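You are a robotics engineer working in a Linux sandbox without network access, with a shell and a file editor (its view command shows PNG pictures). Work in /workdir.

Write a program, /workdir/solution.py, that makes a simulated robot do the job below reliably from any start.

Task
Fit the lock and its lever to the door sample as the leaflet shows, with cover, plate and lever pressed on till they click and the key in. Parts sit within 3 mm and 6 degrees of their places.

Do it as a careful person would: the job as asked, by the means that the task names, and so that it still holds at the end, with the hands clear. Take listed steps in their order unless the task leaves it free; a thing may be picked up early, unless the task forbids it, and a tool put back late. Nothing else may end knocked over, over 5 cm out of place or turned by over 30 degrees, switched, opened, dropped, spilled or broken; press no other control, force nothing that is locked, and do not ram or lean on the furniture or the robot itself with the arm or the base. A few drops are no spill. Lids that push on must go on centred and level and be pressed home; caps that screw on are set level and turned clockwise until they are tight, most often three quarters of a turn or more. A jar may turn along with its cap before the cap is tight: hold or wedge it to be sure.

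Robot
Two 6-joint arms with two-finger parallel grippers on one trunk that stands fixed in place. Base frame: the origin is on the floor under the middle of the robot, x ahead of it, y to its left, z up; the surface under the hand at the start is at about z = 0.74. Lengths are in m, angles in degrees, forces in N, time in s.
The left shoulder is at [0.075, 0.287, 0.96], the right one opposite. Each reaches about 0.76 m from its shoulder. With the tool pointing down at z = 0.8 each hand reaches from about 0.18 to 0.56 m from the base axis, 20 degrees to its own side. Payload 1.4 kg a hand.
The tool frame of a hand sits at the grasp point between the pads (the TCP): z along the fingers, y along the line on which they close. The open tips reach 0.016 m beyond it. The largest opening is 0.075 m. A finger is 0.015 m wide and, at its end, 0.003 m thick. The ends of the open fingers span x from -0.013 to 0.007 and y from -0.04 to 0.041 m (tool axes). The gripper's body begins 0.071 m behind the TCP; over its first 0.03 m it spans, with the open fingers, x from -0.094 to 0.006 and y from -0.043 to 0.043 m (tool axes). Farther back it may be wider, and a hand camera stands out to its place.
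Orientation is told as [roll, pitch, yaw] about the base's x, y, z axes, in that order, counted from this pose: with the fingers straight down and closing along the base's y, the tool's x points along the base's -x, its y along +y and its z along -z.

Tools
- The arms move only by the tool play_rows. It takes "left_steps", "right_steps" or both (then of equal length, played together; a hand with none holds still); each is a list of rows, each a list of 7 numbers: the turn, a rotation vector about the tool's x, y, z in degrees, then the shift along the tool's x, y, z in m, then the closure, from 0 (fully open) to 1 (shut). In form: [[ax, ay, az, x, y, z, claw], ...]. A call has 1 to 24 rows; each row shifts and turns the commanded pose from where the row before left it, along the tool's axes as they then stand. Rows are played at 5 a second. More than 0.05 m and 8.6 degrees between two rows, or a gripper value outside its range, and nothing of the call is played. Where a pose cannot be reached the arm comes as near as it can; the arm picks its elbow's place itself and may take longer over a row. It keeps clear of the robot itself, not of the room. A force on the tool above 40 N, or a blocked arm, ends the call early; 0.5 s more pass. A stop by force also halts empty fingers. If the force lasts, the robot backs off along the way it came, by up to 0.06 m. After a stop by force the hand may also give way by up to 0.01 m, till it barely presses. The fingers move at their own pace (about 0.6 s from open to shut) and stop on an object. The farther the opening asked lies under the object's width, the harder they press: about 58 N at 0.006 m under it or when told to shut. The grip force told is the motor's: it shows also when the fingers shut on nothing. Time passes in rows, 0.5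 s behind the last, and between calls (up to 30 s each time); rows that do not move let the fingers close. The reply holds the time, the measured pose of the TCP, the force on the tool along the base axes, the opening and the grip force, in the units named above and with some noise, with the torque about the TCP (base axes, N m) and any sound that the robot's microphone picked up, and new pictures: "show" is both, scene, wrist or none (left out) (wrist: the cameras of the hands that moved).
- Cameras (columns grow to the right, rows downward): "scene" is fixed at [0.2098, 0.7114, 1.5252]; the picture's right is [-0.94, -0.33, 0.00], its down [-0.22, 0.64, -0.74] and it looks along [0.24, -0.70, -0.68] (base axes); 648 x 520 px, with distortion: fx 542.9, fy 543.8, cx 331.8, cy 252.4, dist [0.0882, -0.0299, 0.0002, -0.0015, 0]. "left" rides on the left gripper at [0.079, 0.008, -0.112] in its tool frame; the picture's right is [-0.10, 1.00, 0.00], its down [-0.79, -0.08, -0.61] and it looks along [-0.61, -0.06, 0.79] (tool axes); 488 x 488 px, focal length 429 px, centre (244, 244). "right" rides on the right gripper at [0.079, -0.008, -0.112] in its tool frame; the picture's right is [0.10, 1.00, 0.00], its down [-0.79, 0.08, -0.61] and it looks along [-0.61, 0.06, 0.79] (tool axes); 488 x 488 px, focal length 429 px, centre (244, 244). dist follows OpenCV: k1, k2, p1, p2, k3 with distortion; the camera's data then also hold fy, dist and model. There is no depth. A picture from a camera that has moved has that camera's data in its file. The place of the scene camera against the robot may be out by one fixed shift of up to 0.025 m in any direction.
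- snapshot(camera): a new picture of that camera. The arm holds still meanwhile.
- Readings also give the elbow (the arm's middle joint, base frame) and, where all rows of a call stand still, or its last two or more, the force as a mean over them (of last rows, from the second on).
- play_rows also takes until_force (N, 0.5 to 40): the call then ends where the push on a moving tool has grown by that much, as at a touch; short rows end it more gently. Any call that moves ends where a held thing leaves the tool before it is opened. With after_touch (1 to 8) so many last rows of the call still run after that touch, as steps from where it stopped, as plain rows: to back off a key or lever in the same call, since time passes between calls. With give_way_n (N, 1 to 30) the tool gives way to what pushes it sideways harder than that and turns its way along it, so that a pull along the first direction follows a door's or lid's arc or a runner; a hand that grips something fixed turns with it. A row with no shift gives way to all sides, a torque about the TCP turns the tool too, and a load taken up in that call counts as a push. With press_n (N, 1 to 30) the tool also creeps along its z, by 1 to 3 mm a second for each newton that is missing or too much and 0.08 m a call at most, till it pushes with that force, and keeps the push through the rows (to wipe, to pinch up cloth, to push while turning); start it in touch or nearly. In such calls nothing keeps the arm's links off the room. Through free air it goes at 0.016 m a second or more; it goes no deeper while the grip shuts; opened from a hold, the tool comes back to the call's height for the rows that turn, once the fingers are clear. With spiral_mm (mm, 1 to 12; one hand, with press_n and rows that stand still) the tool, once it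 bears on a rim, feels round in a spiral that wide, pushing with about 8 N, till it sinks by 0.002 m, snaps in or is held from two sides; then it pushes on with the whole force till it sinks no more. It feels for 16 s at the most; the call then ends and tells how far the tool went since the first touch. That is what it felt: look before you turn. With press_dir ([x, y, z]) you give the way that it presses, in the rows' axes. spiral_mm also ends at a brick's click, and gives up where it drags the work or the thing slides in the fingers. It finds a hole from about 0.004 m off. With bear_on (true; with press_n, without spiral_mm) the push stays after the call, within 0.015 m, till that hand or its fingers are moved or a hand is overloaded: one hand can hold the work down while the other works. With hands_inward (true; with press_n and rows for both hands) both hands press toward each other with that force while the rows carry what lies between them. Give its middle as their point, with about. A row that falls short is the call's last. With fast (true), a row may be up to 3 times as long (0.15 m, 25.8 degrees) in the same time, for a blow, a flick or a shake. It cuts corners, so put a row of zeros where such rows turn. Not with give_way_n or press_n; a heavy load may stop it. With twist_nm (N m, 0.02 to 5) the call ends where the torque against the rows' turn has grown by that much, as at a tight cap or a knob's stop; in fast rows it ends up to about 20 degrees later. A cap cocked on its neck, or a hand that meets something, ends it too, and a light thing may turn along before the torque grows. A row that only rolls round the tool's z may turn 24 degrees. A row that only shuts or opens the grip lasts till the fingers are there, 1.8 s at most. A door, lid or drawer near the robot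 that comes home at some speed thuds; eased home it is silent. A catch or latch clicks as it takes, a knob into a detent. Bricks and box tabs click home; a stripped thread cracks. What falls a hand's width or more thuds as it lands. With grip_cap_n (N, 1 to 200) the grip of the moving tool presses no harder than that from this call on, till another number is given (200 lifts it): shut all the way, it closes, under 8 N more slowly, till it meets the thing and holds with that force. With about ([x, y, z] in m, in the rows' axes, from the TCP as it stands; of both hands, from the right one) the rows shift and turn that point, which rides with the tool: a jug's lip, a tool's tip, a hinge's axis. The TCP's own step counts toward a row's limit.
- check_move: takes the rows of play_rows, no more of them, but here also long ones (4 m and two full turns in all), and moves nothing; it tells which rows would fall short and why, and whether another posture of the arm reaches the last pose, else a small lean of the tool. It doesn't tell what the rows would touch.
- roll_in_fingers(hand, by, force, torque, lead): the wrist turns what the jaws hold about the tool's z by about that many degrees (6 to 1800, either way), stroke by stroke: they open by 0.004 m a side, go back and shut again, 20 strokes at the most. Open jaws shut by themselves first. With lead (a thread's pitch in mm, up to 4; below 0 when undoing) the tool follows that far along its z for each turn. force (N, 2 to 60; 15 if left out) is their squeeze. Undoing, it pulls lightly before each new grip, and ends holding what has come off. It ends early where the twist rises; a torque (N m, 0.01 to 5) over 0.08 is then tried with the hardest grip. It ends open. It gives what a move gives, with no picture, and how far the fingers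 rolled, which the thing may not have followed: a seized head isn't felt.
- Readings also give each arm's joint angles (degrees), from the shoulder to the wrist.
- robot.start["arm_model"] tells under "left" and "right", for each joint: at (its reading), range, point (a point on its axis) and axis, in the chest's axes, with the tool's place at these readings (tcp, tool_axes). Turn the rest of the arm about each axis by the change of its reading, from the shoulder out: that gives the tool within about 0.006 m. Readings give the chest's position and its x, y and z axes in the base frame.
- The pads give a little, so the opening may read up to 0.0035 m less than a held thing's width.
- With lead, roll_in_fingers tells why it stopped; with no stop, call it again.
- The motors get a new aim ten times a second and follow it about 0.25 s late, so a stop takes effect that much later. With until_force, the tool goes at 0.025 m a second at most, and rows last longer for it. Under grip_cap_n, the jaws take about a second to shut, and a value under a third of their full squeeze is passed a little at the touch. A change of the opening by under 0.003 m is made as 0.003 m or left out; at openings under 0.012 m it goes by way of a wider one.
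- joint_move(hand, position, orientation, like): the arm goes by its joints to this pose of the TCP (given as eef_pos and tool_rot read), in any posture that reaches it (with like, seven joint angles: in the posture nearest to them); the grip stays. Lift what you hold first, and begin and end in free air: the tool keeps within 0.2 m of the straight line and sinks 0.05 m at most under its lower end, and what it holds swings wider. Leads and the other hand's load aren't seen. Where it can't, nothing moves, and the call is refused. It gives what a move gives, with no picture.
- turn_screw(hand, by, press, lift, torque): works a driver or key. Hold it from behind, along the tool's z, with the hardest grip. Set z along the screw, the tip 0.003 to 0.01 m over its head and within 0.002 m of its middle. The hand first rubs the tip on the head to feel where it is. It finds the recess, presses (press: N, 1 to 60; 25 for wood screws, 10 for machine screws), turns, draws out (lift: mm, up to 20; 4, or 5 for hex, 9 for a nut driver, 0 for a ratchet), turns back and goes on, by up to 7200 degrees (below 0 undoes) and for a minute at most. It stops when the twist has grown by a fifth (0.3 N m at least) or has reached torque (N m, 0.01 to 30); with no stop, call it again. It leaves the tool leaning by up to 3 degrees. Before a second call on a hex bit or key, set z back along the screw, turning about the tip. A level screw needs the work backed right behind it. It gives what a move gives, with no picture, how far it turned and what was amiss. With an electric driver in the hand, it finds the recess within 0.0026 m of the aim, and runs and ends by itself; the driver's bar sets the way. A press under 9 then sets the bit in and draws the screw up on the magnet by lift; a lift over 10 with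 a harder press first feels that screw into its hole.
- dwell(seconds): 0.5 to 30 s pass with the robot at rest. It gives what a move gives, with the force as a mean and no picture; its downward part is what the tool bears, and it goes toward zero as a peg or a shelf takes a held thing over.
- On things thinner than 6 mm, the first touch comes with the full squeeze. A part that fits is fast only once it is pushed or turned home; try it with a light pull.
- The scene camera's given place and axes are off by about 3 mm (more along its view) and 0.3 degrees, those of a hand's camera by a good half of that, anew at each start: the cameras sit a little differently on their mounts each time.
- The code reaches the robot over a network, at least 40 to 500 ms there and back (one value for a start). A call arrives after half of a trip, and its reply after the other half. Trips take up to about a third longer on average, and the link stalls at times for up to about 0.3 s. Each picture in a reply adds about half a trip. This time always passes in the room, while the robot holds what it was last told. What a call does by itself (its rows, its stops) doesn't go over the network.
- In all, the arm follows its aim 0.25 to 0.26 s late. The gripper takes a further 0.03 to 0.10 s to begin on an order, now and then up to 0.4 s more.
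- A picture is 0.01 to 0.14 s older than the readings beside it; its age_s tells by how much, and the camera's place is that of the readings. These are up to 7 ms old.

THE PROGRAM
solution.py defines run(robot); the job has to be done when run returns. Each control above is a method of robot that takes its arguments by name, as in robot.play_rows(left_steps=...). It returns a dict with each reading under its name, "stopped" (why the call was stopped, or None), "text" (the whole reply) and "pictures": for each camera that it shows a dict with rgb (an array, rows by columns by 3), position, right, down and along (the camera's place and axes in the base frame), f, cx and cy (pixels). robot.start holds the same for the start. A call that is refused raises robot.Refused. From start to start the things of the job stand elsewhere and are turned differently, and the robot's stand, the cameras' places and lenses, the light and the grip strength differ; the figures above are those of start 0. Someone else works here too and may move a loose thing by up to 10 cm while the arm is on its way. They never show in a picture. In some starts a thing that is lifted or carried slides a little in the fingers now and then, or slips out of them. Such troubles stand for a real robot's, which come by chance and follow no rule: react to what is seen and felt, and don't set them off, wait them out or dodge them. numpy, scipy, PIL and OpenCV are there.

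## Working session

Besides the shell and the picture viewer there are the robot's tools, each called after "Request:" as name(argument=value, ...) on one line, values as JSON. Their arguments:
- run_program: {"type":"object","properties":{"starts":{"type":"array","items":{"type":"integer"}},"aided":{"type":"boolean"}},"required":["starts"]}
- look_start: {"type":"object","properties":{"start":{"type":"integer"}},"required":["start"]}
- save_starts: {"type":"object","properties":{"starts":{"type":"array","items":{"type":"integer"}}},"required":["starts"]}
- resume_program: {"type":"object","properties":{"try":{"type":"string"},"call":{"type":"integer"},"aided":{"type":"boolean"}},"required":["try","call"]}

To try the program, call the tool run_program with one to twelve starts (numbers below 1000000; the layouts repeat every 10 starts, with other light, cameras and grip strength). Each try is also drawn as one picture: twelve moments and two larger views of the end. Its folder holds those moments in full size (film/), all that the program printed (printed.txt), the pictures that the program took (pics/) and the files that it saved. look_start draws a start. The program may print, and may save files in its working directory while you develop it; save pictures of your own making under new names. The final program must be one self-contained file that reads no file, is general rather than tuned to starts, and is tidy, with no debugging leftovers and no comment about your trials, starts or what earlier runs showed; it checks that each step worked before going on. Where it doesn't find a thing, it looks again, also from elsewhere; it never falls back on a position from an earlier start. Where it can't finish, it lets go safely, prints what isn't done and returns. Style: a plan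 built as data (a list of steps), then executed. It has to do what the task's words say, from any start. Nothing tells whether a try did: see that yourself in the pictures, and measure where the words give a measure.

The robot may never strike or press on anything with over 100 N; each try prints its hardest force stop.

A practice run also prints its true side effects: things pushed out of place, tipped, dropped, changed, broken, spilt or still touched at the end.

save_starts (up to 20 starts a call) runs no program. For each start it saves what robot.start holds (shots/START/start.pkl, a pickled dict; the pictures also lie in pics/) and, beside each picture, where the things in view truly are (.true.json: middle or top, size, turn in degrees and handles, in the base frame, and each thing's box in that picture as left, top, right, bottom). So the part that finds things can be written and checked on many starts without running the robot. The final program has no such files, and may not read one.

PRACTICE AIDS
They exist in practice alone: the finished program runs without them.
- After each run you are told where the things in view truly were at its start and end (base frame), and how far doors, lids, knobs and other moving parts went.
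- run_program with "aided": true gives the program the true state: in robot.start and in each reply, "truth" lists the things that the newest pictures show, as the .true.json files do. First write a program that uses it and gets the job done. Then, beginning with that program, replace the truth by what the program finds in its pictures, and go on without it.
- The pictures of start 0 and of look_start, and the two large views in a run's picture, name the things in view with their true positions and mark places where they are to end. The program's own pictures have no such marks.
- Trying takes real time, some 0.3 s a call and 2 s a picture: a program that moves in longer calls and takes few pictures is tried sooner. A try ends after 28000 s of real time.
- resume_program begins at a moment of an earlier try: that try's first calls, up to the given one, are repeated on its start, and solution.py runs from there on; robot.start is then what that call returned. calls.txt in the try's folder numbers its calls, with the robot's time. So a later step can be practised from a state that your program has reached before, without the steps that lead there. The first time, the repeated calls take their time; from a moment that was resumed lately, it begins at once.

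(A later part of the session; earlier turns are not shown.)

```bash
cd /workdir; cat src/j_plan.py src/h_parts.py src/z_main.py
```

```text
# ---------------------------------------------------------------- choosing hands and grips

class Choice:
    """A hand, a grip and the pose that the part is to be brought to."""

    def __init__(self, cost, hand, grip, goal=None):
        self.cost, self.hand, self.grip, self.goal = cost, hand, grip, goal


def cheapest_first(choices):
    return sorted((choice for choice in choices if choice.cost < np.inf), key=lambda choice: choice.cost)


class Planner:
    SPOTS = list(product(np.arange(0.28, 0.47, 0.045), np.arange(-0.3, 0.31, 0.06)))
    MEETINGS = np.array(list(product((0.35, 0.42), (-0.07, 0, 0.07), (TABLE + 0.13, TABLE + 0.2))))

    def __init__(self, arms):
        self.arms, self.eyes, self.belief = arms, arms.eyes, arms.belief
        self.strays, self.random = strays(), np.random.default_rng(0)

    def placed(self, names):
        return [(self.eyes.shapes[name], self.belief.place(name)) for name in names]

    def loose(self):
        """The small parts that stand on the table."""
        return [name for name in ("cylinder", "plate", "cover") if name in self.eyes.shapes and self.belief.parent[name] == "table"]

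    def fitted(self):
        return [name for name in ("door", "cylinder", "rose", "cover", "plate") if name == "door" or self.belief.parent[name] == "door"]

    def beneath(self, part, place):
        """The stands, and the things that a part at this place rests on or against."""
        shape = self.eyes.shapes[part.name]
        return [name for name, other in self.eyes.shapes.items() if name != part.name
                and (name in ("holder", "rest") or gap(shape, place, other, self.belief.place(name), 0.003) < 0.003)]

    def pick_poses(self, hand, part, grip, place):
        """The tool's poses for taking a part that stands at a place: coming near, holding, lifted."""
        tool = place @ grip.tool
        near = self.arms.within_reach(hand, shifted(tool, -0.032 * place[:3, :3] @ grip.way))
        return [near, tool, shifted(tool, (part.lift + 0.008) * Z)]

    def seat_poses(self, part, grip, seat):
        """The tool's poses for fitting a part: before its seat and in it."""
        door = self.belief.place("door")
        return [door @ shifted(seat, -part.standoff * part.way) @ part.entry @ grip.shut,
                door @ shifted(seat, -0.03 * part.way[0] * part.way) @ grip.shut]

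    def strain(self, hand, poses):
        """A cost for nearing the joints' limits, without bound beyond them."""
        margin = self.arms.margin(hand, np.array(poses)).min(0)
        return np.where(margin < 3, np.inf, 30 / np.maximum(margin, 3))

    def bodies(self, hand, part, grip, tool):
        """The hand, the forearm, the wrist and the part at a pose of the tool."""
        load = self.eyes.shapes[part.name], inv(grip.tool)
        return self.arms.bodies(hand, self.arms.chains[hand].joints(tool), grip.opening, load)

    def crowding(self, hand, part, grip, poses, support, without=()):
        """A cost for coming near other things, without bound at a touch. The fingertips may near the support."""
        arms, others = self.arms, (part.name, *support, *without)
        obstacles, supports = arms.obstacles(hand, others), self.placed(support)
        loose = self.placed(name for name in self.loose() if name not in others)
        least, tips = 0.015, 0.0005
        for tool in poses:
            gripper, *arm, load = self.bodies(hand, part, grip, tool)
            least = arms.room([(hand_shape(grip.opening, False), tool), *arm], supports, limit=least - 0.002) + 0.002
            least = arms.room([gripper, *arm], obstacles, False, least)
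            least = arms.room([load], loose, False, least)
            tips = arms.room([gripper], supports, limit=0.0005) if tips > 0 else tips
            if least < 0.004 or tips < -0.0025:
                return np.inf
        return 0.05 / least + 2000 * (0.0005 - tips)

    def seatings(self, hand, part, grips):
        """For each of these grips, the choices of a seat that the hand reaches."""
        seats = [part.seat @ flat(0, 0, 0, spin) for spin in part.turns]
        for grip in grips:
            poses = np.array([self.seat_poses(part, grip, seat) for seat in seats]).transpose(1, 0, 2, 3)
            yield from cheapest_first(Choice(grip.cost + cost, hand, grip, seat)
                                      for cost, seat in zip(self.strain(hand, poses), seats))[:3]

    def clear_at_seat(self, part, choice, without=()):
        poses = self.seat_poses(part, choice.grip, choice.goal)
        return self.crowding(choice.hand, part, choice.grip, poses, self.fitted(), without)

    def choose(self, part, place, without=()):
        """The best way to bring a part from a place straight to its seat, or None."""
        options, support = [], self.beneath(part, place)
        for hand, grip in product(HANDS, part.grips if tilt_of(place) < 30 else ()):
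            if self.strain(hand, [place @ grip.tool]) < np.inf:
                cost = self.strain(hand, self.pick_poses(hand, part, grip, place))
                options += [Choice(option.cost + cost, hand, grip, option.goal) for option in self.seatings(hand, part, [grip])]
        best = Choice(np.inf, None, None)
        for option in cheapest_first(options):
            if option.cost + 6.5 >= best.cost:
                break
            hand, grip = option.hand, option.grip
            option.cost += self.crowding(hand, part, grip, self.pick_poses(hand, part, grip, place), support, without)
            if option.cost < best.cost:
                option.cost += self.clear_at_seat(part, option, without)
            best = min(best, option, key=lambda choice: choice.cost)
        return best if best.hand else None

    def swept(self, part, choice):
        """The shapes of arm and part at the poses that a choice leads through."""
        hand, grip = choice.hand, choice.grip
        poses = self.pick_poses(hand, part, grip, self.belief.place(part.name)) + self.seat_poses(part, grip, choice.goal)
        return [body for tool in poses for body in self.bodies(hand, part, grip, tool)]

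    def pickings(self, hand, part, grips, most):
        """The cheapest of these grips with which a hand can take the part where it is."""
        place, found = self.belief.place(part.name), []
        support = self.beneath(part, place)
        for choice in cheapest_first(Choice(grip.cost + self.strain(hand, self.pick_poses(hand, part, grip, place)), hand, grip)
                                     for grip in grips if self.strain(hand, [place @ grip.tool]) < np.inf):
            choice.cost += self.crowding(hand, part, choice.grip, self.pick_poses(hand, part, choice.grip, place), support)
            found = cheapest_first(found + [choice])
            if len(found) == most:
                break
        return found

    def fittings(self, hand, part, most):
        """The cheapest grips with which a hand can fit the part, each with its seat."""
        found = []
        for choice in cheapest_first(self.seatings(hand, part, part.grips)):
            if len(found) < most and all(choice.grip is not other.grip for other in found):
                choice.cost += self.clear_at_seat(part, choice)
                found = cheapest_first(found + [choice])
        return found

    def detour(self, part, avoid=()):
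        """The best way to stand a part on a free spot of the table from which it can be fitted, or None."""
        place, table = self.belief.place(part.name), self.belief.place("table")
        firsts = [choice for hand in HANDS if tilt_of(place) < 30 for choice in self.pickings(hand, part, part.grips, 16)]
        seconds = [choice for hand in HANDS for choice in self.fittings(hand, part, 4)]
        shape, resting = self.eyes.shapes[part.name], self.eyes.kinds[part.name].resting
        obstacles = self.arms.obstacles(None, [part.name]) + list(avoid)
        options = []
        for x, y in self.SPOTS if firsts and seconds else ():
            room = self.arms.room([(shape, table @ flat(x, y, 0, 0) @ resting)], obstacles, False, 0.07)
            goals = np.array([flat(x, y, 0, yaw) @ resting for yaw in range(0, 360, 20)])
            there, onward = (np.array([choice.cost + self.strain(choice.hand, [table @ goals @ choice.grip.tool])
                                       for choice in group]) for group in (firsts, seconds))
            for goal, first, cost in zip(goals, there.argmin(0), there.min(0) + onward.min(0)) if room > 0.035 else ():
                cost += 0.2 / room + 5 * apart(table @ goal, place)[0]
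                options.append(Choice(cost, firsts[first].hand, firsts[first].grip, goal))
        found = []
        for option in cheapest_first(options)[:60]:
            if len(found) < 5 and all(apart(option.goal, other.goal)[0] > 0.01 for other in found):
                poses = self.pick_poses(option.hand, part, option.grip, table @ option.goal)
                option.cost += self.strain(option.hand, poses) + self.crowding(option.hand, part, option.grip, poses, ())
                onward = option.cost < np.inf and self.choose(part, table @ option.goal)
                if onward:
                    option.cost += onward.cost
                    found.append(option)
        return min(found, key=lambda option: option.cost, default=None)

    # -- passing a part from hand to hand

    def hindrance(self, part, first, second, taker):
        """A cost for how a hand with the first grip is in the way of one that takes the second, and in its sight."""
        least = 0.015
        for back, other_back, opening in ((0, 0, first.opening), (0, 0.015, first.width), (0, 0.03, first.width),
                                          (0.015, 0, first.opening), (0.03, 0, first.opening)):
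            least = gap(hand_shape(opening), shifted(first.tool, -back * first.way),
                        hand_shape(second.opening), shifted(second.tool, -other_back * second.way), least)
            if least < 0.005:
                return np.inf
        giver, eye = inv(first.tool), (second.tool @ self.belief.local[taker + " camera"])[:3, 3]
        points = self.eyes.shapes[part.name].seen_from(eye)[:, :3]
        return 0.06 / least + 20 * hand_shape(first.width).hides(carry(giver, points), carry(giver, eye)).mean()

    def meeting(self, part, first, second):
        """The cost and the pose of the part at which the hands of two choices best meet."""
        arms, shape = self.arms, self.eyes.shapes[part.name]
        places = np.tile(np.eye(4), (15000, 1, 1))
        places[:, :3, :3] = Rotation.from_quat(self.random.normal(size=(len(places), 4))).as_matrix()
        places[:, :3, 3] = self.random.choice(self.MEETINGS, len(places)) - places[:, :3, :3] @ shape.middle
        tools = {choice: [choice.grip.tool, shifted(choice.grip.tool, -0.035 * choice.grip.way) @ pose(-0.06 * Z)]
                 for choice in (first, second)}
        costs = sum(2 * self.strain(choice.hand, [places @ tool for tool in tools[choice]]) for choice in tools)
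        costs += 20 * ((places @ np.r_[shape.middle, 1])[:, 2] - TABLE) + 0.7 * part.weight * (1 - places[:, 2, 2] ** 2)
        obstacles = arms.obstacles(None, [part.name])
        for k in [k for k in np.argsort(costs)[:40] if costs[k] < np.inf]:
            giver, leaving, taker, coming = [self.bodies(choice.hand, part, choice.grip, places[k] @ tool)
                                             for choice in tools for tool in tools[choice]]
            room = min(arms.room(giver + leaving[:-1] + taker[:-1] + coming[:-1], obstacles),
                       arms.room(giver[1:-1], taker, False), arms.room(taker[1:-1], giver, False))
            if room > 0.025:
                return costs[k], places[k]
        return np.inf, None

    def go_betweens(self, hand, part):
        """The cheapest grips with which a hand can hold a part so that the other one can take it and fit it."""
        stray, lasts = self.strays[part.name], self.fittings(partner(hand), part, 6)
        grips = [grip for pinch in stray.pinches for grip in pinch.free_grips()
                 if lasts and gap(hand_shape(grip.opening), grip.tool, stray.shape, np.eye(4)) > 0.001]
        costs = [min(last.cost + self.hindrance(part, grip, last.grip, last.hand) for last in lasts) for grip in grips]
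        return cheapest_first(Choice(grip.cost + cost + 10, hand, grip) for grip, cost in zip(grips, costs))[:40]

    def relay(self, part, firsts, may_return=True):
        """The best of some ways to hold a part for the other hand, with that hand's way to take it; or None.

        That hand takes the part so as to fit it, or else, with no goal, so as to pass it back.
        """
        seconds = {hand: self.fittings(hand, part, 45) + (self.go_betweens(hand, part) if may_return else [])
                   for hand in {partner(first.hand) for first in firsts}}
        pairs = sorted(((first.cost + second.cost, first, second) for first in firsts for second in seconds[partner(first.hand)]),
                       key=lambda pair: pair[0])
        best, tries = (np.inf, None), 0
        for cost, first, second in pairs:
            if cost + 10 > best[0] or tries > 60:
                break
            cost += self.hindrance(part, first.grip, second.grip, second.hand)
            if cost + 6 < best[0]:
                tries += 1
                more, place = self.meeting(part, first, second)
                if cost + more < best[0] and (second.goal is not None or self.relay(part, [second], False)):
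                    best = cost + more, (Choice(cost + more, first.hand, first.grip, place), second)
        return best[1]

    def spare_pickings(self, part):
        """The ways to pick up a part that lies anyhow."""
        stray = self.strays[part.name]
        place, relief = self.belief.between("table", part.name)[0], Relief(self.eyes, [part.name])
        grips = [grip for pinch in stray.pinches for grip in pinch.grips(place, relief)
                 if gap(hand_shape(grip.opening, False), grip.tool, stray.shape, np.eye(4)) > 0.001]
        return [choice for hand in HANDS for choice in self.pickings(hand, part, grips, 40)]

    def shifts(self, shape, place, below):
        """Yields costs and shifts that slide a thing over what lies below it, toward the robot and into free room."""
        table, middle = self.belief.place("table"), carry(place, shape.middle)
        obstacles = [(other, there) for other, there in self.arms.obstacles(None) if other is not shape]
        for angle, length in product(range(0, 360, 20), (0.04, 0.07, 0.1, 0.14)):
            shift = turn(Z, angle) @ X * length
            drops = below.drop(carry(place, shape.cloud) + np.linspace(0, 1, 10)[:, None, None] * shift)
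            if drops.min() > min(drops[0], 0) - 0.002:
                room = self.arms.room([(shape, table @ shifted(place, shift))], obstacles, False, 0.06)
                farther = np.linalg.norm((middle + shift)[:2] - (0.35, 0)) - np.linalg.norm(middle[:2] - (0.35, 0))
                yield 100 * farther + 40 * length - 300 * room + 300 * abs(drops[-1]), shift

    def rake(self, part):
        """The best way to set the shut fingers down beside a part and push it along, or None. Its goal is the shift."""
        shape, table = self.eyes.shapes[part.name], self.belief.place("table")
        place, below = self.belief.between("table", part.name)[0], Relief(self.eyes, [part.name])
        grips, options = grips_from_above(2 * Z, 0, range(0, 360, 30), slack=0), []
        tools, costs = np.array([grip.tool for grip in grips]), np.array([grip.cost for grip in grips])
        for cost, shift in self.shifts(shape, place, below):
            line = carry(place, shape.middle) - unit(shift) * np.arange(0.2, 0, -0.002)[:, None]
            spot = line[np.argmax(shape.distances(carry(inv(place), line)) < 0.012)] * (1, 1, 0)
            spot -= below.drop(spot + np.linspace(0, 1, 20)[:, None] * shift) * Z
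            for hand in HANDS:
                strains = self.strain(hand, [table @ pose(spot + step) @ tools for step in (0.03 * Z, 0 * Z, shift)])
                options += [Choice(cost + more, hand, grip, (spot, shift)) for more, grip in zip(costs + strains, grips)]
        support = self.beneath(part, table @ place)
        for option in cheapest_first(options)[:3000]:
            grip, (spot, shift) = copy(option.grip), option.goal
            grip.tool = inv(place) @ pose(spot) @ grip.tool
            poses = [shifted(table @ place @ grip.tool, step) for step in (0.03 * Z, 0 * Z, 0.5 * shift, shift)]
            if (gap(hand_shape(0), grip.tool, shape, np.eye(4)) > 0.003
                    and self.crowding(option.hand, part, grip, poses, support) < np.inf):
                return Choice(option.cost, option.hand, grip, shift)
        return None

    def resting_place(self, part, hand, grip):
        """Where a hand can best lay down what it holds, or None. The lock goes on the door, its front over the edge."""
        stray, table, options, found = self.strays[part.name], self.belief.place("table"), [], []
        for y, pitch in product((0, -40, 40), range(0, 17, 4)) if part.name == "lock" else ():
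            place = pose(np.array([-22, y, 7]) * MM) @ about(LEADING_CORNER - 7 * Z, turn(Y, pitch))
            options.append(Choice(pitch - 40, hand, grip, self.belief.local["door"] @ place))
        for down in [-Z, *stray.downs]:
            lying = pose(axes=lying_on(down).as_matrix()) @ pose(-stray.shape.middle)
            low = carry(lying, stray.shape.cloud)[:, 2].min()
            fall = max(low + 0.003 - carry(lying @ grip.tool, hand_shape(grip.opening).cloud)[:, 2].min(), 0)
            options += [Choice(400 * fall + 10 * abs(y), hand, grip, flat(x, y, fall - low, yaw) @ lying)
                        for (x, y), yaw in product(self.SPOTS, range(0, 360, 30))]
        for option in options:
            option.cost += self.strain(hand, [table @ shifted(option.goal, height * Z) @ grip.tool for height in (0, 0.04)])
        for option in cheapest_first(options):
            hovering = stray.shape, table @ shifted(option.goal, 0.015 * Z)
            if len(found) < 12 and self.arms.room([hovering], self.arms.obstacles(hand), False) > 0.012:
                option.cost += self.crowding(hand, part, grip, [table @ option.goal @ grip.tool], ["door"])
                found = cheapest_first(found + [option])
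        return found[0] if found else None


# ---------------------------------------------------------------- the parts, their seats and their grips

class Grip:
    """A way to hold a part: the tool's pose in the part's frame, before the fingers shut and after.

    The fingers come along `way`, opened by `slack` more than the width. To get hold of a thin
    part, their tips first have to `touch` what it lies on.
    """

    def __init__(self, tool, width, slack, cost, way, tolerance=(1.3, 1.3, 1.2), shut=None, touch=False):
        self.tool, self.shut = tool, tool if shut is None else shut
        self.width, self.opening = width * MM, (width + slack) * MM
        self.cost, self.way, self.tolerance, self.touch = cost, way, np.array(tolerance) * MM, touch


def grips_from_above(point, width, azimuths, cost=0.0, slack=14):
    """Grips with level closing that bring the fingertips' lowest corner down to a point."""
    found = []
    for azimuth in azimuths:
        for lean in range(-15, 60, 5):
            axes = downward(azimuth, lean)
            corner = min(((7, 0, 16), (-5, 0, 15)), key=lambda tip: (axes @ tip)[2])
            place = np.add(point, turn(Z, azimuth) @ X * -2 * np.sign(lean + 5)) - axes @ corner
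            found.append(Grip(pose(place * MM, axes), width, slack, cost + 0.12 * abs(lean - 5), -Z))
    return found


def lock_grips():
    """Grips from the front: one pad under the forend, the other over it with its tip on the case."""
    found = []
    for dip in range(14, 23, 2):
        along, _, up = turn(Y, dip).T
        for y in (-30, -17, -4):
            lower, upper = np.array([-55, y, -9.8]), np.array([-52, y, 9.8])
            tip = lower + along * (13.5 + (upper - lower) @ along)
            width = max((upper - lower) @ up, (7 - tip[2]) / up[2] - 0.5)
            for swing in range(-28, 29, 4):
                for side in (-1, 1):
                    axes = turn(Y, dip) @ turn(Z, swing) @ np.c_[side * Y, side * Z, X]
                    tool = pose((tip + up * width / 2 - axes @ (1, 0, 15.5)) * MM, axes)
                    cost = 0.35 * (dip - 14) ** 2 + 0.1 * abs(swing) + 0.15 * (y + 30)
                    shut = about((lower + upper) / 2, turn(Y, 13.5 - dip)) @ tool
                    found.append(Grip(tool, width, 20, cost, along, (3, 2.5, 1.0), shut))
    return found


class Part:
    """How a part is taken and fitted. Lengths are given in millimetres, the seat in the door's frame.

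    The part is lifted by `lift` to get free and starts `standoff` before its seat. Its `tip` may
    catch at the distances `catches`, and over the last `snap` it has to be pressed. A part with
    an `entry` pose goes in askew at first.
    """

    def __init__(self, name, seat, grips, lift, standoff, tip=(0, 0, 0), catches=(), snap=0, turns=(0,), twists=True,
                 way=-Z, weight=0.3, middle=(0, 0, 0), entry=None):
        self.name, self.grips, self.turns, self.twists = name, grips, turns, twists
        self.seat, self.way, self.weight = pose(np.array(seat) * MM), way, weight
        self.askew, self.entry = entry is not None, np.eye(4) if entry is None else entry
        self.lift, self.standoff, self.snap = lift * MM, standoff * MM, snap * MM
        self.tip, self.middle, self.catches = np.array(tip) * MM, np.array(middle) * MM, np.array(catches) * MM


LEADING_CORNER = np.array([24.7, -112.3, 0])
LOCK_DEPTH = 76.6


def parts():
    all_round = range(0, 360, 15)
    return {part.name: part for part in [
        Part("lock", (0, 0, -19.8), lock_grips(), 30, 85, way=X, weight=4.4, middle=(-18, -30, 0),
             entry=about(LEADING_CORNER, turn(Z, 3) @ turn(Y, 3))),
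        Part("cylinder", (0, -72, 13.3),
             grips_from_above((0, -3, -10.5), 17, (90, 270)) + grips_from_above((0, -8, -10.5), 33, (0, 180), 3)
             + grips_from_above((0, -1, -10.5), 17, (80, 100, 260, 280), 6),
             15, 60, (0, -6, -68), (54.7, 41.9), weight=2.3, middle=(0, -6, -34)),
        Part("spindle", (0, 0, 37), grips_from_above((0, 0, -22), 8, range(0, 360, 90)),
             32, 60, (0, 0, -92), (55, 42.2), turns=range(0, 360, 90), middle=(0, 0, -46)),
        Part("rose", (0, 0, 7.7), grips_from_above((0, 0, -6), 50, all_round, slack=20),
             18, 52, (0, 0, -7.8), (38, 10), turns=(0, 180)),
        Part("cover", (0, 0, 9), grips_from_above((0, 0, -7), 54, all_round, slack=20),
             12, 43, (0, 0, -5), (30, 7.7), 4, turns=all_round, twists=False),
        Part("plate", (0, -80.1, 8.9), grips_from_above((0, 0, -7), 54, all_round, slack=20),
             12, 21, (0, 8.1, -8.9), (13.3,), 4,
             entry=pose(2.5 * MM * Y) @ about((0, 8.1, -8.9), turn(X, -12))),
        Part("lever", (0, 0, 9), grips_from_above((0, 0, 28), 19, (0, 180)),
             32, 35, (0, 0, 0), (28.5,), 8, weight=1.5, middle=(45, 0, 45)),
        Part("key", (0, -72, 43.3),
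             grips_from_above((0, 0, -16), 24.9, (0, 180)) + grips_from_above((0, 0, -16), 5.7, (90, 270), 3),
             32, 33, (0, 0, -56), (26,)),
    ]}


ON_HOLDER = {"spindle": (spindle_shape, (-40, 75, 67), 0), "rose": (rose_shape, (30, 60, 7.7), 0),
             "lever": (lever_shape, (19.7, -60, 0), 2.2), "key": (key_shape, (-40, -60, 30), 0)}


# ---------------------------------------------------------------- the plan

PLAN = [
    ("survey", "holder", "lock", "cylinder", "plate", "cover"),
    ("fit", "lock"),
    ("fit", "cylinder"),
    ("fit", "spindle"),
    ("fit", "rose"),
    ("fit", "cover"),
    ("fit", "plate"),
    ("fit", "lever"),
    ("fit", "key"),
    ("withdraw",),
]


def run(robot):
    fitter = Fitter(robot)
    for number, (action, *things) in enumerate(PLAN):
        try:
            getattr(fitter, action)(*things)
        except (Setback, robot.Refused) as trouble:
            print("Stopped: %s." % trouble)
            print("Not done: %s." % "; ".join(" ".join(step) for step in PLAN[number:]))
            fitter.give_up(robot.Refused)
            return
    print("The lock and its lever are fitted and the key is in.")
```

```bash
cd /workdir; cat src/g_arms.py src/f_eyes.py
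```

```text
# ---------------------------------------------------------------- moving

class Setback(Exception):
    """A step did not go as it should."""


class Missing(Setback):
    """A thing is not where it was believed to be."""


class Moved(Setback):
    """A thing was found away from where it was believed to be."""


class Hopeless(Setback):
    """Beginning the step again would not help."""


def downward(azimuth, lean):
    """Tool axes with level closing: straight down, leaned forward by some degrees, turned to an azimuth."""
    return turn(Z, azimuth) @ turn(Y, -lean) @ np.diag([-1.0, 1, -1])


def eased(count):
    """Shares of a way for rows that start and stop gently."""
    t = np.arange(1, count + 1) / count
    return t - 0.6 * np.sin(2 * np.pi * t) / (2 * np.pi)


class Arms:
    """Moves the hands to true poses along ways that are clear of all that is known.

    The joints are springs with friction. So an arm's aim leads its joints by what its load and
    the wanted push bend them, by a learnt bias and by the play that friction leaves.
    """

    OPEN = 0.075
    HOME = (0.19, 20, 0.28, 3)
    PLAY = np.array([0.35, 0.65, 0.55, 0.6, 0.6, 0.45])
    TRAIL = np.array([0.2, 0.3, 0.12, 0.2, 0.28, 0.2])
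    MOST_BIAS = 3.0

    def __init__(self, robot, eyes):
        self.robot, self.eyes, self.belief = robot, eyes, eyes.belief
        self.chains = self.belief.chains
        self.claw = {hand: 0.0 for hand in HANDS}
        self.held = {hand: None for hand in HANDS}
        self.width = {hand: 0.0 for hand in HANDS}
        self.clicks, self.hindrances = 0, 0
        self.weight = {hand: (0.0, 0 * Z) for hand in HANDS}
        self.bias = {hand: np.zeros(6) for hand in HANDS}
        self.idle_bias, self.trail = dict(self.bias), dict(self.bias)
        self.push = {hand: 0 * Z for hand in HANDS}
        self.point = dict(self.push)
        self.aim = {hand: self.belief.q[hand].copy() for hand in HANDS}
        self.absorb(robot.start)

    def absorb(self, reply):
        for hand in HANDS:
            self.belief.moved(hand, read_pose(reply, hand), self.trail[hand])
            self.belief.give[hand] = self.aim[hand] - self.belief.q[hand] - self.bias[hand]
            self.eyes.opening[hand] = reply[hand + "_gripper_width"]
        return reply

    def listen(self, reply):
        """Counts the parts that have clicked home and have not popped out again."""
        heard = " ".join(line for line in reply["text"].splitlines() if line.startswith("heard"))
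        self.clicks += heard.count("snap") + heard.count("click") - heard.count("pop")

    def send(self, hand, rows):
        """Plays rows and makes sure that what was held is still there. Tells whether the arm went unhindered."""
        reply = self.absorb(self.robot.play_rows(**{hand + "_steps": rows}))
        self.listen(reply)
        q, cut_short = self.belief.q[hand], reply["stopped"] or "out of reach" in reply["text"]
        if cut_short:
            self.aim[hand] = q if reply["stopped"] else self.steady(hand, q)
            self.push[hand], self.idle_bias[hand] = 0 * Z, None
            self.absorb(reply)
        for holder, name in self.held.items():
            if name and ("left the tool" in (reply["stopped"] or "") or self.eyes.opening[holder] < 0.4 * self.width[holder]):
                self.release(holder, "table")
                raise Setback("the %s slipped out of the fingers" % name)
        self.hindrances = self.hindrances + 1 if cut_short or "leant on" in reply["text"] else 0
        if self.hindrances > 3:
            self.hindrances = 0
            raise Setback("the %s arm is hindered again and again" % hand)
        return not self.hindrances

    def release(self, hand, parent):
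        """Takes note that the hand no longer bears what it held."""
        self.belief.hang(self.held[hand], parent)
        self.held[hand], self.width[hand] = None, 0.0
        self.weight[hand] = 0.0, 0 * Z
        if self.idle_bias[hand] is not None:
            self.bias[hand] = self.idle_bias[hand]

    def picture(self, hand):
        reply = self.robot.snapshot(camera=hand)
        self.listen(reply)
        return self.eyes.open_picture(hand, reply["pictures"][hand])

    def as_read(self, hand, q):
        """What the joints will read in free air when they truly stand so."""
        weight, middle = self.weight[hand]
        q = q - self.belief.offsets(hand, q)
        return q + FLEX * self.bending(hand, q, weight * Z, middle) if weight else q

    def margin(self, hand, tool):
        chain = self.chains[hand]
        return chain.margin(chain.joints(tool) - np.degrees(self.belief.errors[hand][:6]))

    def within_reach(self, hand, tool, most=10):
        """The pose leaned about its TCP as little as it takes to keep off the joints' limits."""
        across = np.cross(Z, unit((tool[:3, 3] - self.chains[hand].base) * (1, 1, 0)))
        leaned = [pose(tool[:3, 3], turn(across, lean) @ tool[:3, :3]) for lean in sorted(range(-most, most + 1), key=abs)]
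        return next((option for option in leaned if self.margin(hand, option) > 4), tool)

    def bending(self, hand, q, force, point, torque=0 * Z):
        """The degrees by which the joints give when the tool bears with a force at one of its points."""
        tool, points, lines = self.chains[hand].links(q + np.degrees(self.belief.errors[hand][:6]))
        return np.degrees((np.cross(lines, carry(tool, point) - points) @ force + lines @ torque) / STIFFNESS)

    def steady(self, hand, q):
        """The aim that holds the arm at these joints in free air."""
        weight, middle = self.weight[hand]
        return q + self.bias[hand] + self.bending(hand, q, weight * Z, middle)

    def weigh(self, hand, middle):
        """Learns the weight of what the hand carries from how far the arm sags."""
        q = self.belief.q[hand]
        per_newton = self.bending(hand, q, Z, middle) / self.PLAY
        if self.idle_bias[hand] is not None:
            sag = (self.aim[hand] - q - self.idle_bias[hand]) / self.PLAY
            self.weight[hand] = per_newton @ sag / (per_newton @ per_newton), middle
            self.bias[hand] = self.idle_bias[hand]
        return self.weight[hand][0]

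    def lag(self, hand):
        return self.aim[hand] - self.steady(hand, self.belief.q[hand])

    def rows(self, hand, before, aim):
        """The rows that lead from one aim to another, each with the aim that it ends at."""
        step = six_of(inv(self.chains[hand].tool(before)) @ self.chains[hand].tool(aim))
        if np.linalg.norm(step[:3]) < 0.04 and np.linalg.norm(step[3:]) < np.radians(7):
            return [([*np.degrees(step[3:]).tolist(), *step[:3].tolist(), self.claw[hand]], aim)]
        return self.rows(hand, before, (before + aim) / 2) + self.rows(hand, (before + aim) / 2, aim)

    def play(self, hand, aims, free=True):
        """Plays rows through these aims. In free air, what friction can't explain goes into the bias."""
        limits = self.chains[hand].limits
        aims = [self.aim[hand], *np.clip(aims, limits[:, 0] + 1, limits[:, 1] - 1)]
        rows, reached = zip(*[row for before, aim in zip(aims, aims[1:]) for row in self.rows(hand, before, aim)])
        for first in range(0, len(rows), 24):
            self.aim[hand] = reached[first:first + 24][-1]
            if not self.send(hand, list(rows[first:first + 24])):
                return False
        if free:
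            lag = self.lag(hand) - self.trail[hand]
            bias = self.bias[hand] + lag - 0.45 * np.clip(lag, -self.PLAY, self.PLAY)
            self.bias[hand] = np.clip(bias, -self.MOST_BIAS, self.MOST_BIAS)
            self.aim[hand] = self.aim[hand] + self.bias[hand] - bias
        return True

    def follow(self, hand, path, force=0 * Z, point=0 * Z, free=True):
        """Leads the joints along a path of readings, while a point of the tool comes to bear with a force."""
        aims, before = [], self.belief.q[hand]
        lag = self.trail[hand]
        for q, push in zip(path, np.linspace(self.push[hand], force, len(path) + 1)[1:]):
            lag = np.clip(lag + 1.5 * (q - before), -self.TRAIL, self.TRAIL)
            aims.append(self.steady(hand, q) + lag + (1 + FLEX) * self.bending(hand, q, push, point if force.any() else self.point[hand]))
            before = q
        self.trail[hand], self.push[hand], self.point[hand] = lag, force, point
        return self.play(hand, aims, free and not force.any())

    def shove(self, hand, force):
        """Adds a force to the push for a moment."""
        harder = self.aim[hand] + (1 + FLEX) * self.bending(hand, self.belief.q[hand], force, self.point[hand])
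        return self.play(hand, [harder, harder, self.aim[hand]], free=False)

    def span(self, hand):
        """The opening that the fingers have, or are about to have."""
        return self.width[hand] or self.OPEN * (1 - self.claw[hand])

    def fingers(self, hand, opening):
        self.claw[hand] = float(np.clip(1 - opening / self.OPEN, 0, 1))
        self.play(hand, [self.aim[hand]] * 3, free=False)
        return self.eyes.opening[hand]

    def insist(self, hand, poses):
        """Makes sure that these poses are within reach and that the last one keeps the arm off platform and table."""
        chain, now = self.chains[hand], self.belief.joints(hand)
        path = chain.joints(np.array(poses))
        margins = [chain.margin(self.as_read(hand, q)) for q in (now, *path)]
        rooms = [self.room(self.bodies(hand, q, self.span(hand), None, False), [(platform_shape(), np.eye(4))], limit=0)
                 for q in (now, path[-1])]
        if min(margins) < min(margins[0], 0) - 1.5 or rooms[1] < min(rooms[0] - 0.0003, -0.006):
            note("INSIST", min(margins), rooms)
            raise Setback("the %s hand cannot reach where it is needed" % hand)

    def trace(self, hand, poses, **options):
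        """Goes through these poses, a row for each."""
        self.insist(hand, poses)
        return self.follow(hand, [self.as_read(hand, self.chains[hand].joints(tool)) for tool in poses], **options)

    def glide(self, hand, tool, pace=0.012, rows=2, **options):
        """Goes in a straight line, by about `pace` a row."""
        start = self.belief.place(hand)
        distance, angle = apart(start, tool)
        spin = rotvec(inv(start) @ tool)
        shares = eased(rows + int(max(distance / pace, angle / 3.5)))
        poses = [shifted(start @ pose(axes=rot(t * spin)), t * (tool - start)[:3, 3]) for t in shares]
        return self.trace(hand, poses, **options)

    def reach(self, hand, tool, pace=0.012):
        """Glides through free air till the tool is about there."""
        for _ in range(4):
            distance, angle = apart(self.belief.place(hand), tool)
            if distance < 0.006 and angle < 2:
                return
            self.glide(hand, tool, pace)

    # -- room

    def bodies(self, hand, q, opening, load, tips=True):
        """The shapes of hand, forearm, wrist and a load given as (shape, pose in the tool), where these joints put them."""
        tool, points, lines = self.chains[hand].links(q)
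        links = (forearm_shape(), points[3], unit(points[2] - points[3])), (wrist_shape(), points[4], lines[4])
        arm = [(shape, pose(point, np.c_[np.cross(lines[3], axis), lines[3], axis])) for shape, point, axis in links]
        return [(hand_shape(opening, tips), tool), *arm] + ([(load[0], tool @ load[1])] if load else [])

    def load(self, hand):
        name = self.held[hand]
        return name and (self.eyes.shapes[name], self.belief.local[name])

    def obstacles(self, hand, without=()):
        names = [name for name in self.eyes.shapes if name not in (*without, *self.held.values())]
        return [(self.eyes.shapes[name], self.belief.place(name)) for name in names]

    def other_arm(self, hand):
        other = partner(hand)
        return self.bodies(other, self.belief.joints(other), self.eyes.opening[other], self.load(other))

    def room(self, bodies, obstacles, table=True, limit=0.03):
        """The least room between these bodies and the obstacles, up to a limit."""
        least = limit
        for shape, place in bodies:
            if table:
                least = min(least, carry(inv(self.belief.place("table")) @ place, shape.cloud)[:, 2].min())
            least = min([least] + [gap(shape, place, *obstacle, limit) for obstacle in obstacles])
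        return least

    def admits(self, hand, tool, room=0.01, also=()):
        """Whether the open hand reaches a pose and has this much room there."""
        bodies = self.bodies(hand, self.chains[hand].joints(tool), self.OPEN, self.load(hand))
        return self.margin(hand, tool) > 3 and self.room(bodies, [*self.obstacles(hand), *also], limit=room) >= room

    def up(self):
        return self.belief.place("table")[:3, 2]

    def raised(self, hand, q, degrees):
        """Joints that swing the arm up from the shoulder and keep the tool's pitch as far as they can."""
        return q + (0, -degrees, 0, min(degrees, max(self.chains[hand].limits[3, 1] - 6 - q[3], 0)), 0, 0)

    def route(self, hand, goal):
        """Joint waypoints to a goal; the way is lifted as much as it takes to be clear."""
        start = self.belief.joints(hand)
        obstacles = self.obstacles(hand) + self.other_arm(hand)
        opening = max(self.eyes.opening[hand], self.span(hand))

        def room(q):
            return self.room(self.bodies(hand, q, opening, self.load(hand)), obstacles)
        ends = [(q, min(room(q), 0.025) - 0.003) for q in (start, goal)]
        best = (-np.inf, None)
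        for first, last in ((0, 0), (3, 3), (6, 6), (9, 9), (12, 12), (18, 6), (6, 18), (20, 20), (30, 30), (42, 42)):
            way = [start, self.raised(hand, start, first), self.raised(hand, goal, last), goal]
            worst = np.inf
            for a, b in zip(way, way[1:]):
                for q in np.linspace(a, b, 2 + int(np.abs((b - a) * (1, 1, 0.7, 0.5, 0.4, 0.4)).max() / 3))[1:]:
                    needed = min([0.022] + [near + 0.0015 * np.abs(q - end).max() for end, near in ends])
                    worst = min(worst, room(q) - needed) if worst > best[0] else worst
            if worst > best[0]:
                best = worst, way
            if worst >= 0:
                break
        if best[0] < -0.014:
            raise Setback("no clear way for the %s hand" % hand)
        return best[1]

    def travel(self, hand, tool):
        """Goes through free air by the joints. If it is hindered, it backs off upward and sets out once more."""
        chain = self.chains[hand]
        self.insist(hand, [tool])
        for _ in range(2):
            way = [self.as_read(hand, q) for q in self.route(hand, chain.joints(tool))]
            fine = np.vstack([np.linspace(a, b, 40) for a, b in zip(way, way[1:])])
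            poses = [chain.tool(q) for q in fine]
            costs = np.cumsum([0] + [max(np.divide(apart(a, b), (0.028, 4.8))) + 1e-9 for a, b in zip(poses, poses[1:])])
            marks = eased(2 + int(costs[-1])) * costs[-1]
            path = list(np.array([np.interp(marks, costs, column) for column in fine.T]).T)
            if self.follow(hand, path + path[-1:]) or apart(self.belief.place(hand), tool)[0] < 0.015:
                return self.reach(hand, tool)
            self.rise(hand, 0.04)
        raise Setback("the %s arm was hindered on its way" % hand)

    def rise(self, hand, height):
        self.reach(hand, self.within_reach(hand, shifted(self.belief.place(hand), height * Z), 20), 0.006)

    def draw_back(self, hand, length):
        self.reach(hand, self.within_reach(hand, self.belief.place(hand) @ pose(-length * Z)), 0.008)

    def polar(self, hand, radius, azimuth, height, lean):
        """A tool pose by its distance from the arm's base and its azimuth, counted outward."""
        azimuth *= 1 if hand == "left" else -1
        place = self.chains[hand].base * (1, 1, 0) + turn(Z, azimuth) @ (radius, 0, TABLE + height)
        return pose(place, downward(azimuth, lean))

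    def parked(self, hand):
        return apart(self.belief.place(hand), self.polar(hand, *self.HOME))[0] < 0.03

    def park(self, hand):
        if not self.parked(hand):
            self.travel(hand, self.polar(hand, *self.HOME))


# ---------------------------------------------------------------- finding and following things

class Kind:
    """A thing that rests on the table: its shape and height, and how it is looked for."""

    def __init__(self, shape, height, yaws=(0,), step=0.002, paint="any", probes=((0, 0, 0),), least=(0.6, 90)):
        self.shape, self.resting, self.yaws, self.step = shape, pose(height * MM * Z), yaws, step
        self.paint, self.probes, self.least = paint, np.array(probes) * MM, least


def kinds():
    ring = [(21, 0, 0), (0, 21, 0), (-21, 0, 0), (0, -21, 0)]
    return {
        "door": Kind(door_with_mortise(), 65.5, range(-20, 21, 4), 0.004, least=(0.6, 250)),
        "holder": Kind(holder_shape(), 30, range(-48, 49, 4), 0.004, least=(0.6, 150)),
        "lock": Kind(lock_shape(), 31, range(-48, 49, 4), 0.004, "grey", [(-10, -35, 7)], (0.6, 220)),
        "cylinder": Kind(cylinder_shape(), 68, range(0, 360, 20), 0.002, "brass", [(0, 0, -5), (0, 0, -30)], (0.56, 100)),
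        "plate": Kind(plate_shape(), 8.9, range(0, 360, 20), 0.002, "grey", ring, (0.7, 110)),
        "cover": Kind(cover_shape(), 8.9, (0,), 0.002, "grey", ring, (0.68, 90)),
    }


BENCH = (0.16, 0.78, -0.64, 0.64)
LOOKALIKES = {"spindle": [pose(-slide * MM * Z) for slide in (0, 4, 6, 8, 10, 12, 14)],
              "rose": [flat(0, 0, 0, wrap(spin, 180)) for spin in range(0, 180, 5)]}


class Eyes:
    """Fits the things' shapes to the hand cameras' pictures and keeps the belief up to date."""

    def __init__(self, start):
        self.belief = Belief(start)
        self.kinds = kinds()
        self.shapes = {}
        self.opening = {hand: start[hand + "_gripper_width"] for hand in HANDS}
        self.belief.put("table", "room", pose(TABLE * Z), spread((0, 0, 3), (0.3, 0.8, 0)))
        self.add("platform", platform_shape(), "room", np.eye(4), spread(0, 0))

    def open_picture(self, hand, data):
        picture = Picture(data)
        picture.hand, picture.camera = hand, hand + " camera"
        picture.read = camera_pose(data) @ inv(self.belief.mounts[hand])
        picture.blockers = [(finger_shape(self.opening[hand]), inv(self.belief.local[picture.camera]), 1.5 * MM)]
        self.belief.moved(hand, picture.read)
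        return picture

    def blockers(self, picture, name):
        back, other = inv(self.belief.place(picture.camera)), partner(picture.hand)
        found = [(shape, back @ self.belief.place(key), -0.6 * MM) for key, shape in self.shapes.items() if key != name]
        return found + [(hand_shape(self.opening[other]), back @ self.belief.place(other), 2 * MM)]

    def see_fingers(self, picture):
        """Learns from the fingers' edges how the camera sits on its hand."""
        shape = finger_shape(self.opening[picture.hand])
        shape.solids = []
        blockers, picture.blockers = picture.blockers, []
        expected, cov = self.belief.expect(picture.camera, picture.hand)
        fit = fit_near(picture, shape, expected, 2 * cov + spread(0.3, 0.05), tries=8)
        picture.blockers = blockers
        if fit.good(0.68):
            self.belief.learn(picture.camera, picture.hand, fit.place, fit.information, fit.pull)
        return fit

    def see(self, picture, name, doubts=(spread(0.5, 0.3),), quality=0.45, count=30):
        """Fits a thing near where it is believed to be, with growing doubts about that.

        Gives the fit, or None if the thing isn't seen there.
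        """
        expected, cov = self.belief.expect(picture.camera, name)
        shape, blockers = self.shapes[name], self.blockers(picture, name)
        if len(picture.project(shape, expected, blockers)[0]) < 0.8 * count:
            return None
        fit, doubt = fit_near(picture, shape, expected, 2 * cov + doubts[0], blockers), doubts[0]
        for wider in doubts[1:]:
            if not fit.good(0.68, count / 2):
                other = fit_near(picture, shape, expected, 2 * cov + wider, blockers, 7)
                if other.merit - 0.3 * max(fit.count - other.count, 0) > fit.merit + 5 + 0.055 * fit.count:
                    fit, doubt = other, wider
        surprise = self.belief.surprise(picture.camera, name, fit)
        note(picture, name, fit, surprise)
        if not fit.good(quality, count):
            return None
        if surprise > 30 or doubt is not doubts[0]:
            self.belief.loosen(name, doubt)
        self.belief.learn(picture.camera, name, fit.place, fit.information, fit.pull)
        return fit

    def see_lookalikes(self, picture, name):
        """Tries one by one the poses in which a thing looks much the same, and takes one that fits clearly better."""
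        expected, blockers = self.belief.between(picture.camera, name)[0], self.blockers(picture, name)
        moves, doubt = LOOKALIKES[name], spread(0.6, (1, 1, 2))
        merits = [refine(picture, self.shapes[name], expected @ move, expected @ move, np.linalg.inv(doubt), blockers, 3.0).merit
                  for move in moves]
        if max(merits) > merits[0] + 2.5:
            note("LOOKALIKE", name, np.argmax(merits), max(merits) - merits[0])
            self.belief.local[name] = self.belief.local[name] @ moves[np.argmax(merits)]
            self.belief.loosen(name, 4 * doubt)
            self.see(picture, name)

    def candidates(self, picture, name, area=BENCH):
        """Fits of a thing at the likeliest places on the table, best first."""
        kind = self.kinds[name]
        table, cov = self.belief.expect(picture.camera, "table")
        found = []
        for place in sweep(picture, inv(table), kind, area):
            spin = 0.5 * (kind.yaws[1] - kind.yaws[0]) if len(kind.yaws) > 1 else 0.1
            slopes = adjoint(inv(place))
            slopes[[0, 1, 5]] = 0
            doubt = slopes @ cov @ slopes.T + spread((kind.step / MM, kind.step / MM, 1), (0.3, 0.3, spin))
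            doubt += np.linalg.norm(doubt[2, 2]) * np.diag([0.5, 0.5, 0, 0, 0, 0])
            found.append(fit_near(picture, kind.shape, table @ place, doubt, self.blockers(picture, name)))
        found.sort(key=lambda fit: -fit.quality * min(1, fit.count / 80))
        if found and found[0].good(0.35):
            doubt = spread(1.5, (1, 1, spin / 2) if kind.step > 0.003 else (0.2, 0.2, spin / 2))
            again = fit_near(picture, kind.shape, found[0].place, doubt, self.blockers(picture, name), tries=6)
            if again.quality > found[0].quality + 0.02:
                found[0] = again
        return found

    def convincing(self, name, fit, lenience=0.0):
        quality, count = self.kinds[name].least
        return fit.good(quality - lenience, count) and (name == "cylinder" or (fit.holes or 0) > 0.66 - lenience)

    def add(self, name, shape, parent, local, cov):
        self.belief.put(name, parent, local, cov)
        self.shapes[name] = shape

    def settle(self, picture, name, fit):
        """Takes a fit as the first sight of a thing that rests on the table."""
        kind = self.kinds[name]
        place = self.belief.between("table", picture.camera)[0] @ fit.place
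        resting = flat(*place[:2, 3], 0, yaw_of(place)) @ kind.resting
        self.add(name, kind.shape, "table", resting, spread((40, 40, 1.5 if name == "door" else 0.4), (0.1, 0.1, 5)))
        self.belief.learn(picture.camera, name, fit.place, fit.information, fit.pull)


def note(*what):
    pass
```

```bash
cd /workdir; cat tmp/sol_dev.py; cat tmp/sum.sh; cat tmp/t14.py; cat build.py; cat head.txt; grep -n "def cylinder_shape" -A22 src/c_models.py; grep -n "def lever_shape" -A22 src/c_models.py; grep -n "BENCH *=\|^TABLE" src/*.py
```

```text
exec(open('/workdir/dev.py').read());exec(open('/workdir/harness.py').read());exec(open('/workdir/tmp/drop.py').read())
exec(open('/workdir/tmp/drops.py').read())
def run(robot):
  job,tag=begin(robot);A=job.arms;B=job.belief
  names=list(job.parts);me=int(os.getcwd().split('_start')[-1]);Dev.drop=dict(DROPS.get(me,{})) if tag is None or globals().get('AGAIN') else {}
  Dev.force=set(FORCE.get(me,())) if tag is None or globals().get('AGAIN') else set()
  try:
   if tag is None:
    job.survey("holder","lock","cylinder","plate","cover");checkpoint(job,'survey');tag='survey'
   kind,_,name=tag.partition(' ')
   if kind=='held':
    first=names.index(name)
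    try: job.put_in(job.parts[name],Dev.choice)
    except Setback as e: log('TROUBLE',e);job.recover(e)
   elif kind=='slip': job.busy=name;job.recover(Setback());first=names.index(name)
   elif kind=='found': first=names.index(name)
   else: first=names.index(tag)+1 if tag in names else 0
   for name in names[first:names.index(LAST.get(me,'key'))+1]:
    job.fit(name);checkpoint(job,name)
   for h in HANDS: A.park(h)
   log('DONE')
  except Setback as e: log("SETBACK",e);job.give_up(robot.Refused)
  finally: flush_pic()
#!/bin/bash
for d in /workdir/runs/$1_start*; do echo "== $(basename $d) $(grep -E 'CHECKPOINT' $d/log.txt | grep -v -e held -e found | awk '{printf "%s:%d ", substr($4,1,3), $1}')"; grep -E "TROUBLE|SETBACK|LOOKALIKE|INSIST|AGAIN|DROP|blocked|DONE|HUNT|RAKE|excess [1-9]" $d/log.txt | sed 's/  */ /g; s/; the commanded.*//; s/play_rows {} //' | cut -c1-${3:-170} | head -${2:-12}; done
exec(open('/workdir/tmp/hunt.py').read().split("if __name__")[0])
run,name=sys.argv[1:3];ns=list(range(int(sys.argv[3]),int(sys.argv[4])+1));H=None;ims=[]
for n in ns:
    job,p=raw(run,n);job.lookout.landmarks(p);last=carry(job.belief.between('table',name)[0],STR[name].shape.middle)*(1,1,0);job.eyes.shapes.pop(name,None)
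    if H is None: H=Hunt(job.eyes,name,STR[name])
    H.eyes=job.eyes;H.add(p);p.n=n
    if n==ns[4]: S=H.best(H.guesses(last))
print((carry(S.place,H.shape.middle)*1000).round(),S.place[:3,2].round(2),S.quality,S.proof)
V=H.views
for v in V:
    H.views=[v];pl=v[1]@S.place;c=v[0].pixels(carry(pl,[H.shape.middle]))[0]
    im=cv2.resize(zoom(v[0],c,140,140,1),(280,280),interpolation=cv2.INTER_CUBIC);t=v[0].pixels(pl[:3,3])-np.clip(c-70,0,348).astype(int)
    cv2.circle(im,tuple((t*2).astype(int)),22,(0,255,0),1)
    cv2.putText(im,'%d%s f%.2f p%.2f'%(v[0].n,v[0].hand[0],unit(inv(pl)[:3,3])[2],H.keyway(S.place)),(3,14),0,.5,(0,255,255));ims.append(im)
ims+=[ims[0]*0]*(-len(ims)%4);cv2.imwrite('tmp/m.png',np.vstack([np.hstack(ims[i:i+4]) for i in range(0,len(ims),4)]))
import glob,re,ast
s=open('/workdir/head.txt').read()+''.join(open(f).read() for f in sorted(glob.glob('/workdir/src/*.py')))
s=re.sub(r'\n\ndef (note|mark)\(\*what\):\n    pass\n','',s)
s=re.sub(r'(?m)^ *(note|mark)\(.*\n','',s)
s=re.sub(r' as trouble:\n(?!.*trouble)',':\n',s)
ast.parse(s);open('/workdir/solution.py','w').write(s)
print(len(s.splitlines()),'lines; longest',max(map(len,s.splitlines())))
"""Fits a mortise lock, its cylinder, spindle, rose, cover, keyhole plate, lever and key to a door sample.

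The things are found by drawing their shapes onto the hand cameras' pictures. A Kalman filter keeps
their poses together with the arms' errors. The steps of the job are listed in PLAN at the end.
"""

81:def cylinder_shape():
82-    """Origin: the mouth of the keyway."""
83-    s = Shape()
84-    blade = [(-5, -6.9), (-5, -21.5), (-2, -24.5), (2, -24.5), (5, -21.5), (5, -6.9)]
85-    s.prism([(x, y, -66.6) for x, y in blade], 66.6 * Z, 4)
86-    for z, face in ((0, Z), (-66.6, -Z)):
87-        s.arc((0, 0, z), 8.5, face, wall=True, span=(-54, 234), step=1.5)
88-    s.rod((0, 0, -66.6), (0, 0, 0), 8.5, step=3)
89-    s.block((-3, -21, -68), (3, 5, -66.6))
90-    s.rim([(-2.1, -5.3, 0), (2.1, -5.3, 0), (2.1, 5.3, 0), (-2.1, 5.3, 0)], Z, 1.5)
91-    cam = [(-6.9, -28.8), (-16, -28.8), (-16, -37.6), (-6.9, -37.6)]
92-    for side in (-1, 1):
93-        s.rim([(5.05 * side, y, z) for y, z in cam[::side]], side * X, 1.5, shade=1)
94-    return s
95-
96-
97-def spindle_shape():
98-    """Origin: the middle of the upper end."""
99-    s = Shape()
100-    s.box((-4, -4, -90.3), (4, 4, -1.7), step=2.5, without=("-z", "+z"))
101-    for end, shoulder, face in ((0, -1.7, Z), (-92, -90.3, -Z)):
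102-        for k in range(4):
103-            out, along = turn(Z, 90 * k)[:, :2].T
138:def lever_shape():
139-    """Origin: the mouth of the socket."""
140-    s = Shape()
141-    s.arc((0, 0, 0), 9.5, -Z, wall=True, step=1.0)
142-    s.square((0, 0, 0), 4.2, -Z)
143-    s.rod((0, 0, 0), (0, 0, 40.4), 9.5)
144-    angles = np.radians(np.arange(0, 360, 9))[:, None]
145-    out = np.cos(angles) * X + np.sin(angles) * Y
146-    s.samples(9.5 * out + 30.3 * Z, np.cross(Z, out), out, out)
147-    angles = np.radians(np.arange(7.5, 90, 15))[:, None]
148-    s.tube((10, 0, 40.4) + 10 * (np.sin(angles) * Z - np.cos(angles) * X), np.cos(angles) * Z + np.sin(angles) * X, 9.5)
149-    s.solid([(x, y, z) for y in (-7, 7) for x, z in ((-5, 40), (5, 40), (10, 45), (10, 55), (0, 49))])
150-    s.rod((10, 0, 50.4), (122.2, 0, 50.4), 9.5, step=4)
151-    s.arc((122.2, 0, 50.4), 9.5, X, wall=True, step=1.0)
152-    return s
153-
154-
155-def key_shape():
156-    """Origin: the middle of the head's upper edge."""
157-    s = Shape()
158-    corners = np.array(list(product((-0.65, 0.65), (-10.25, 10.25), (-21.6, -2.1))))
159-    for a, b in combinations(corners, 2):
160-        if np.count_nonzero(a - b) == 1:
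src/e_belief.py:6:TABLE = 0.74
src/f_eyes.py:25:BENCH = (0.16, 0.78, -0.64, 0.64)
```

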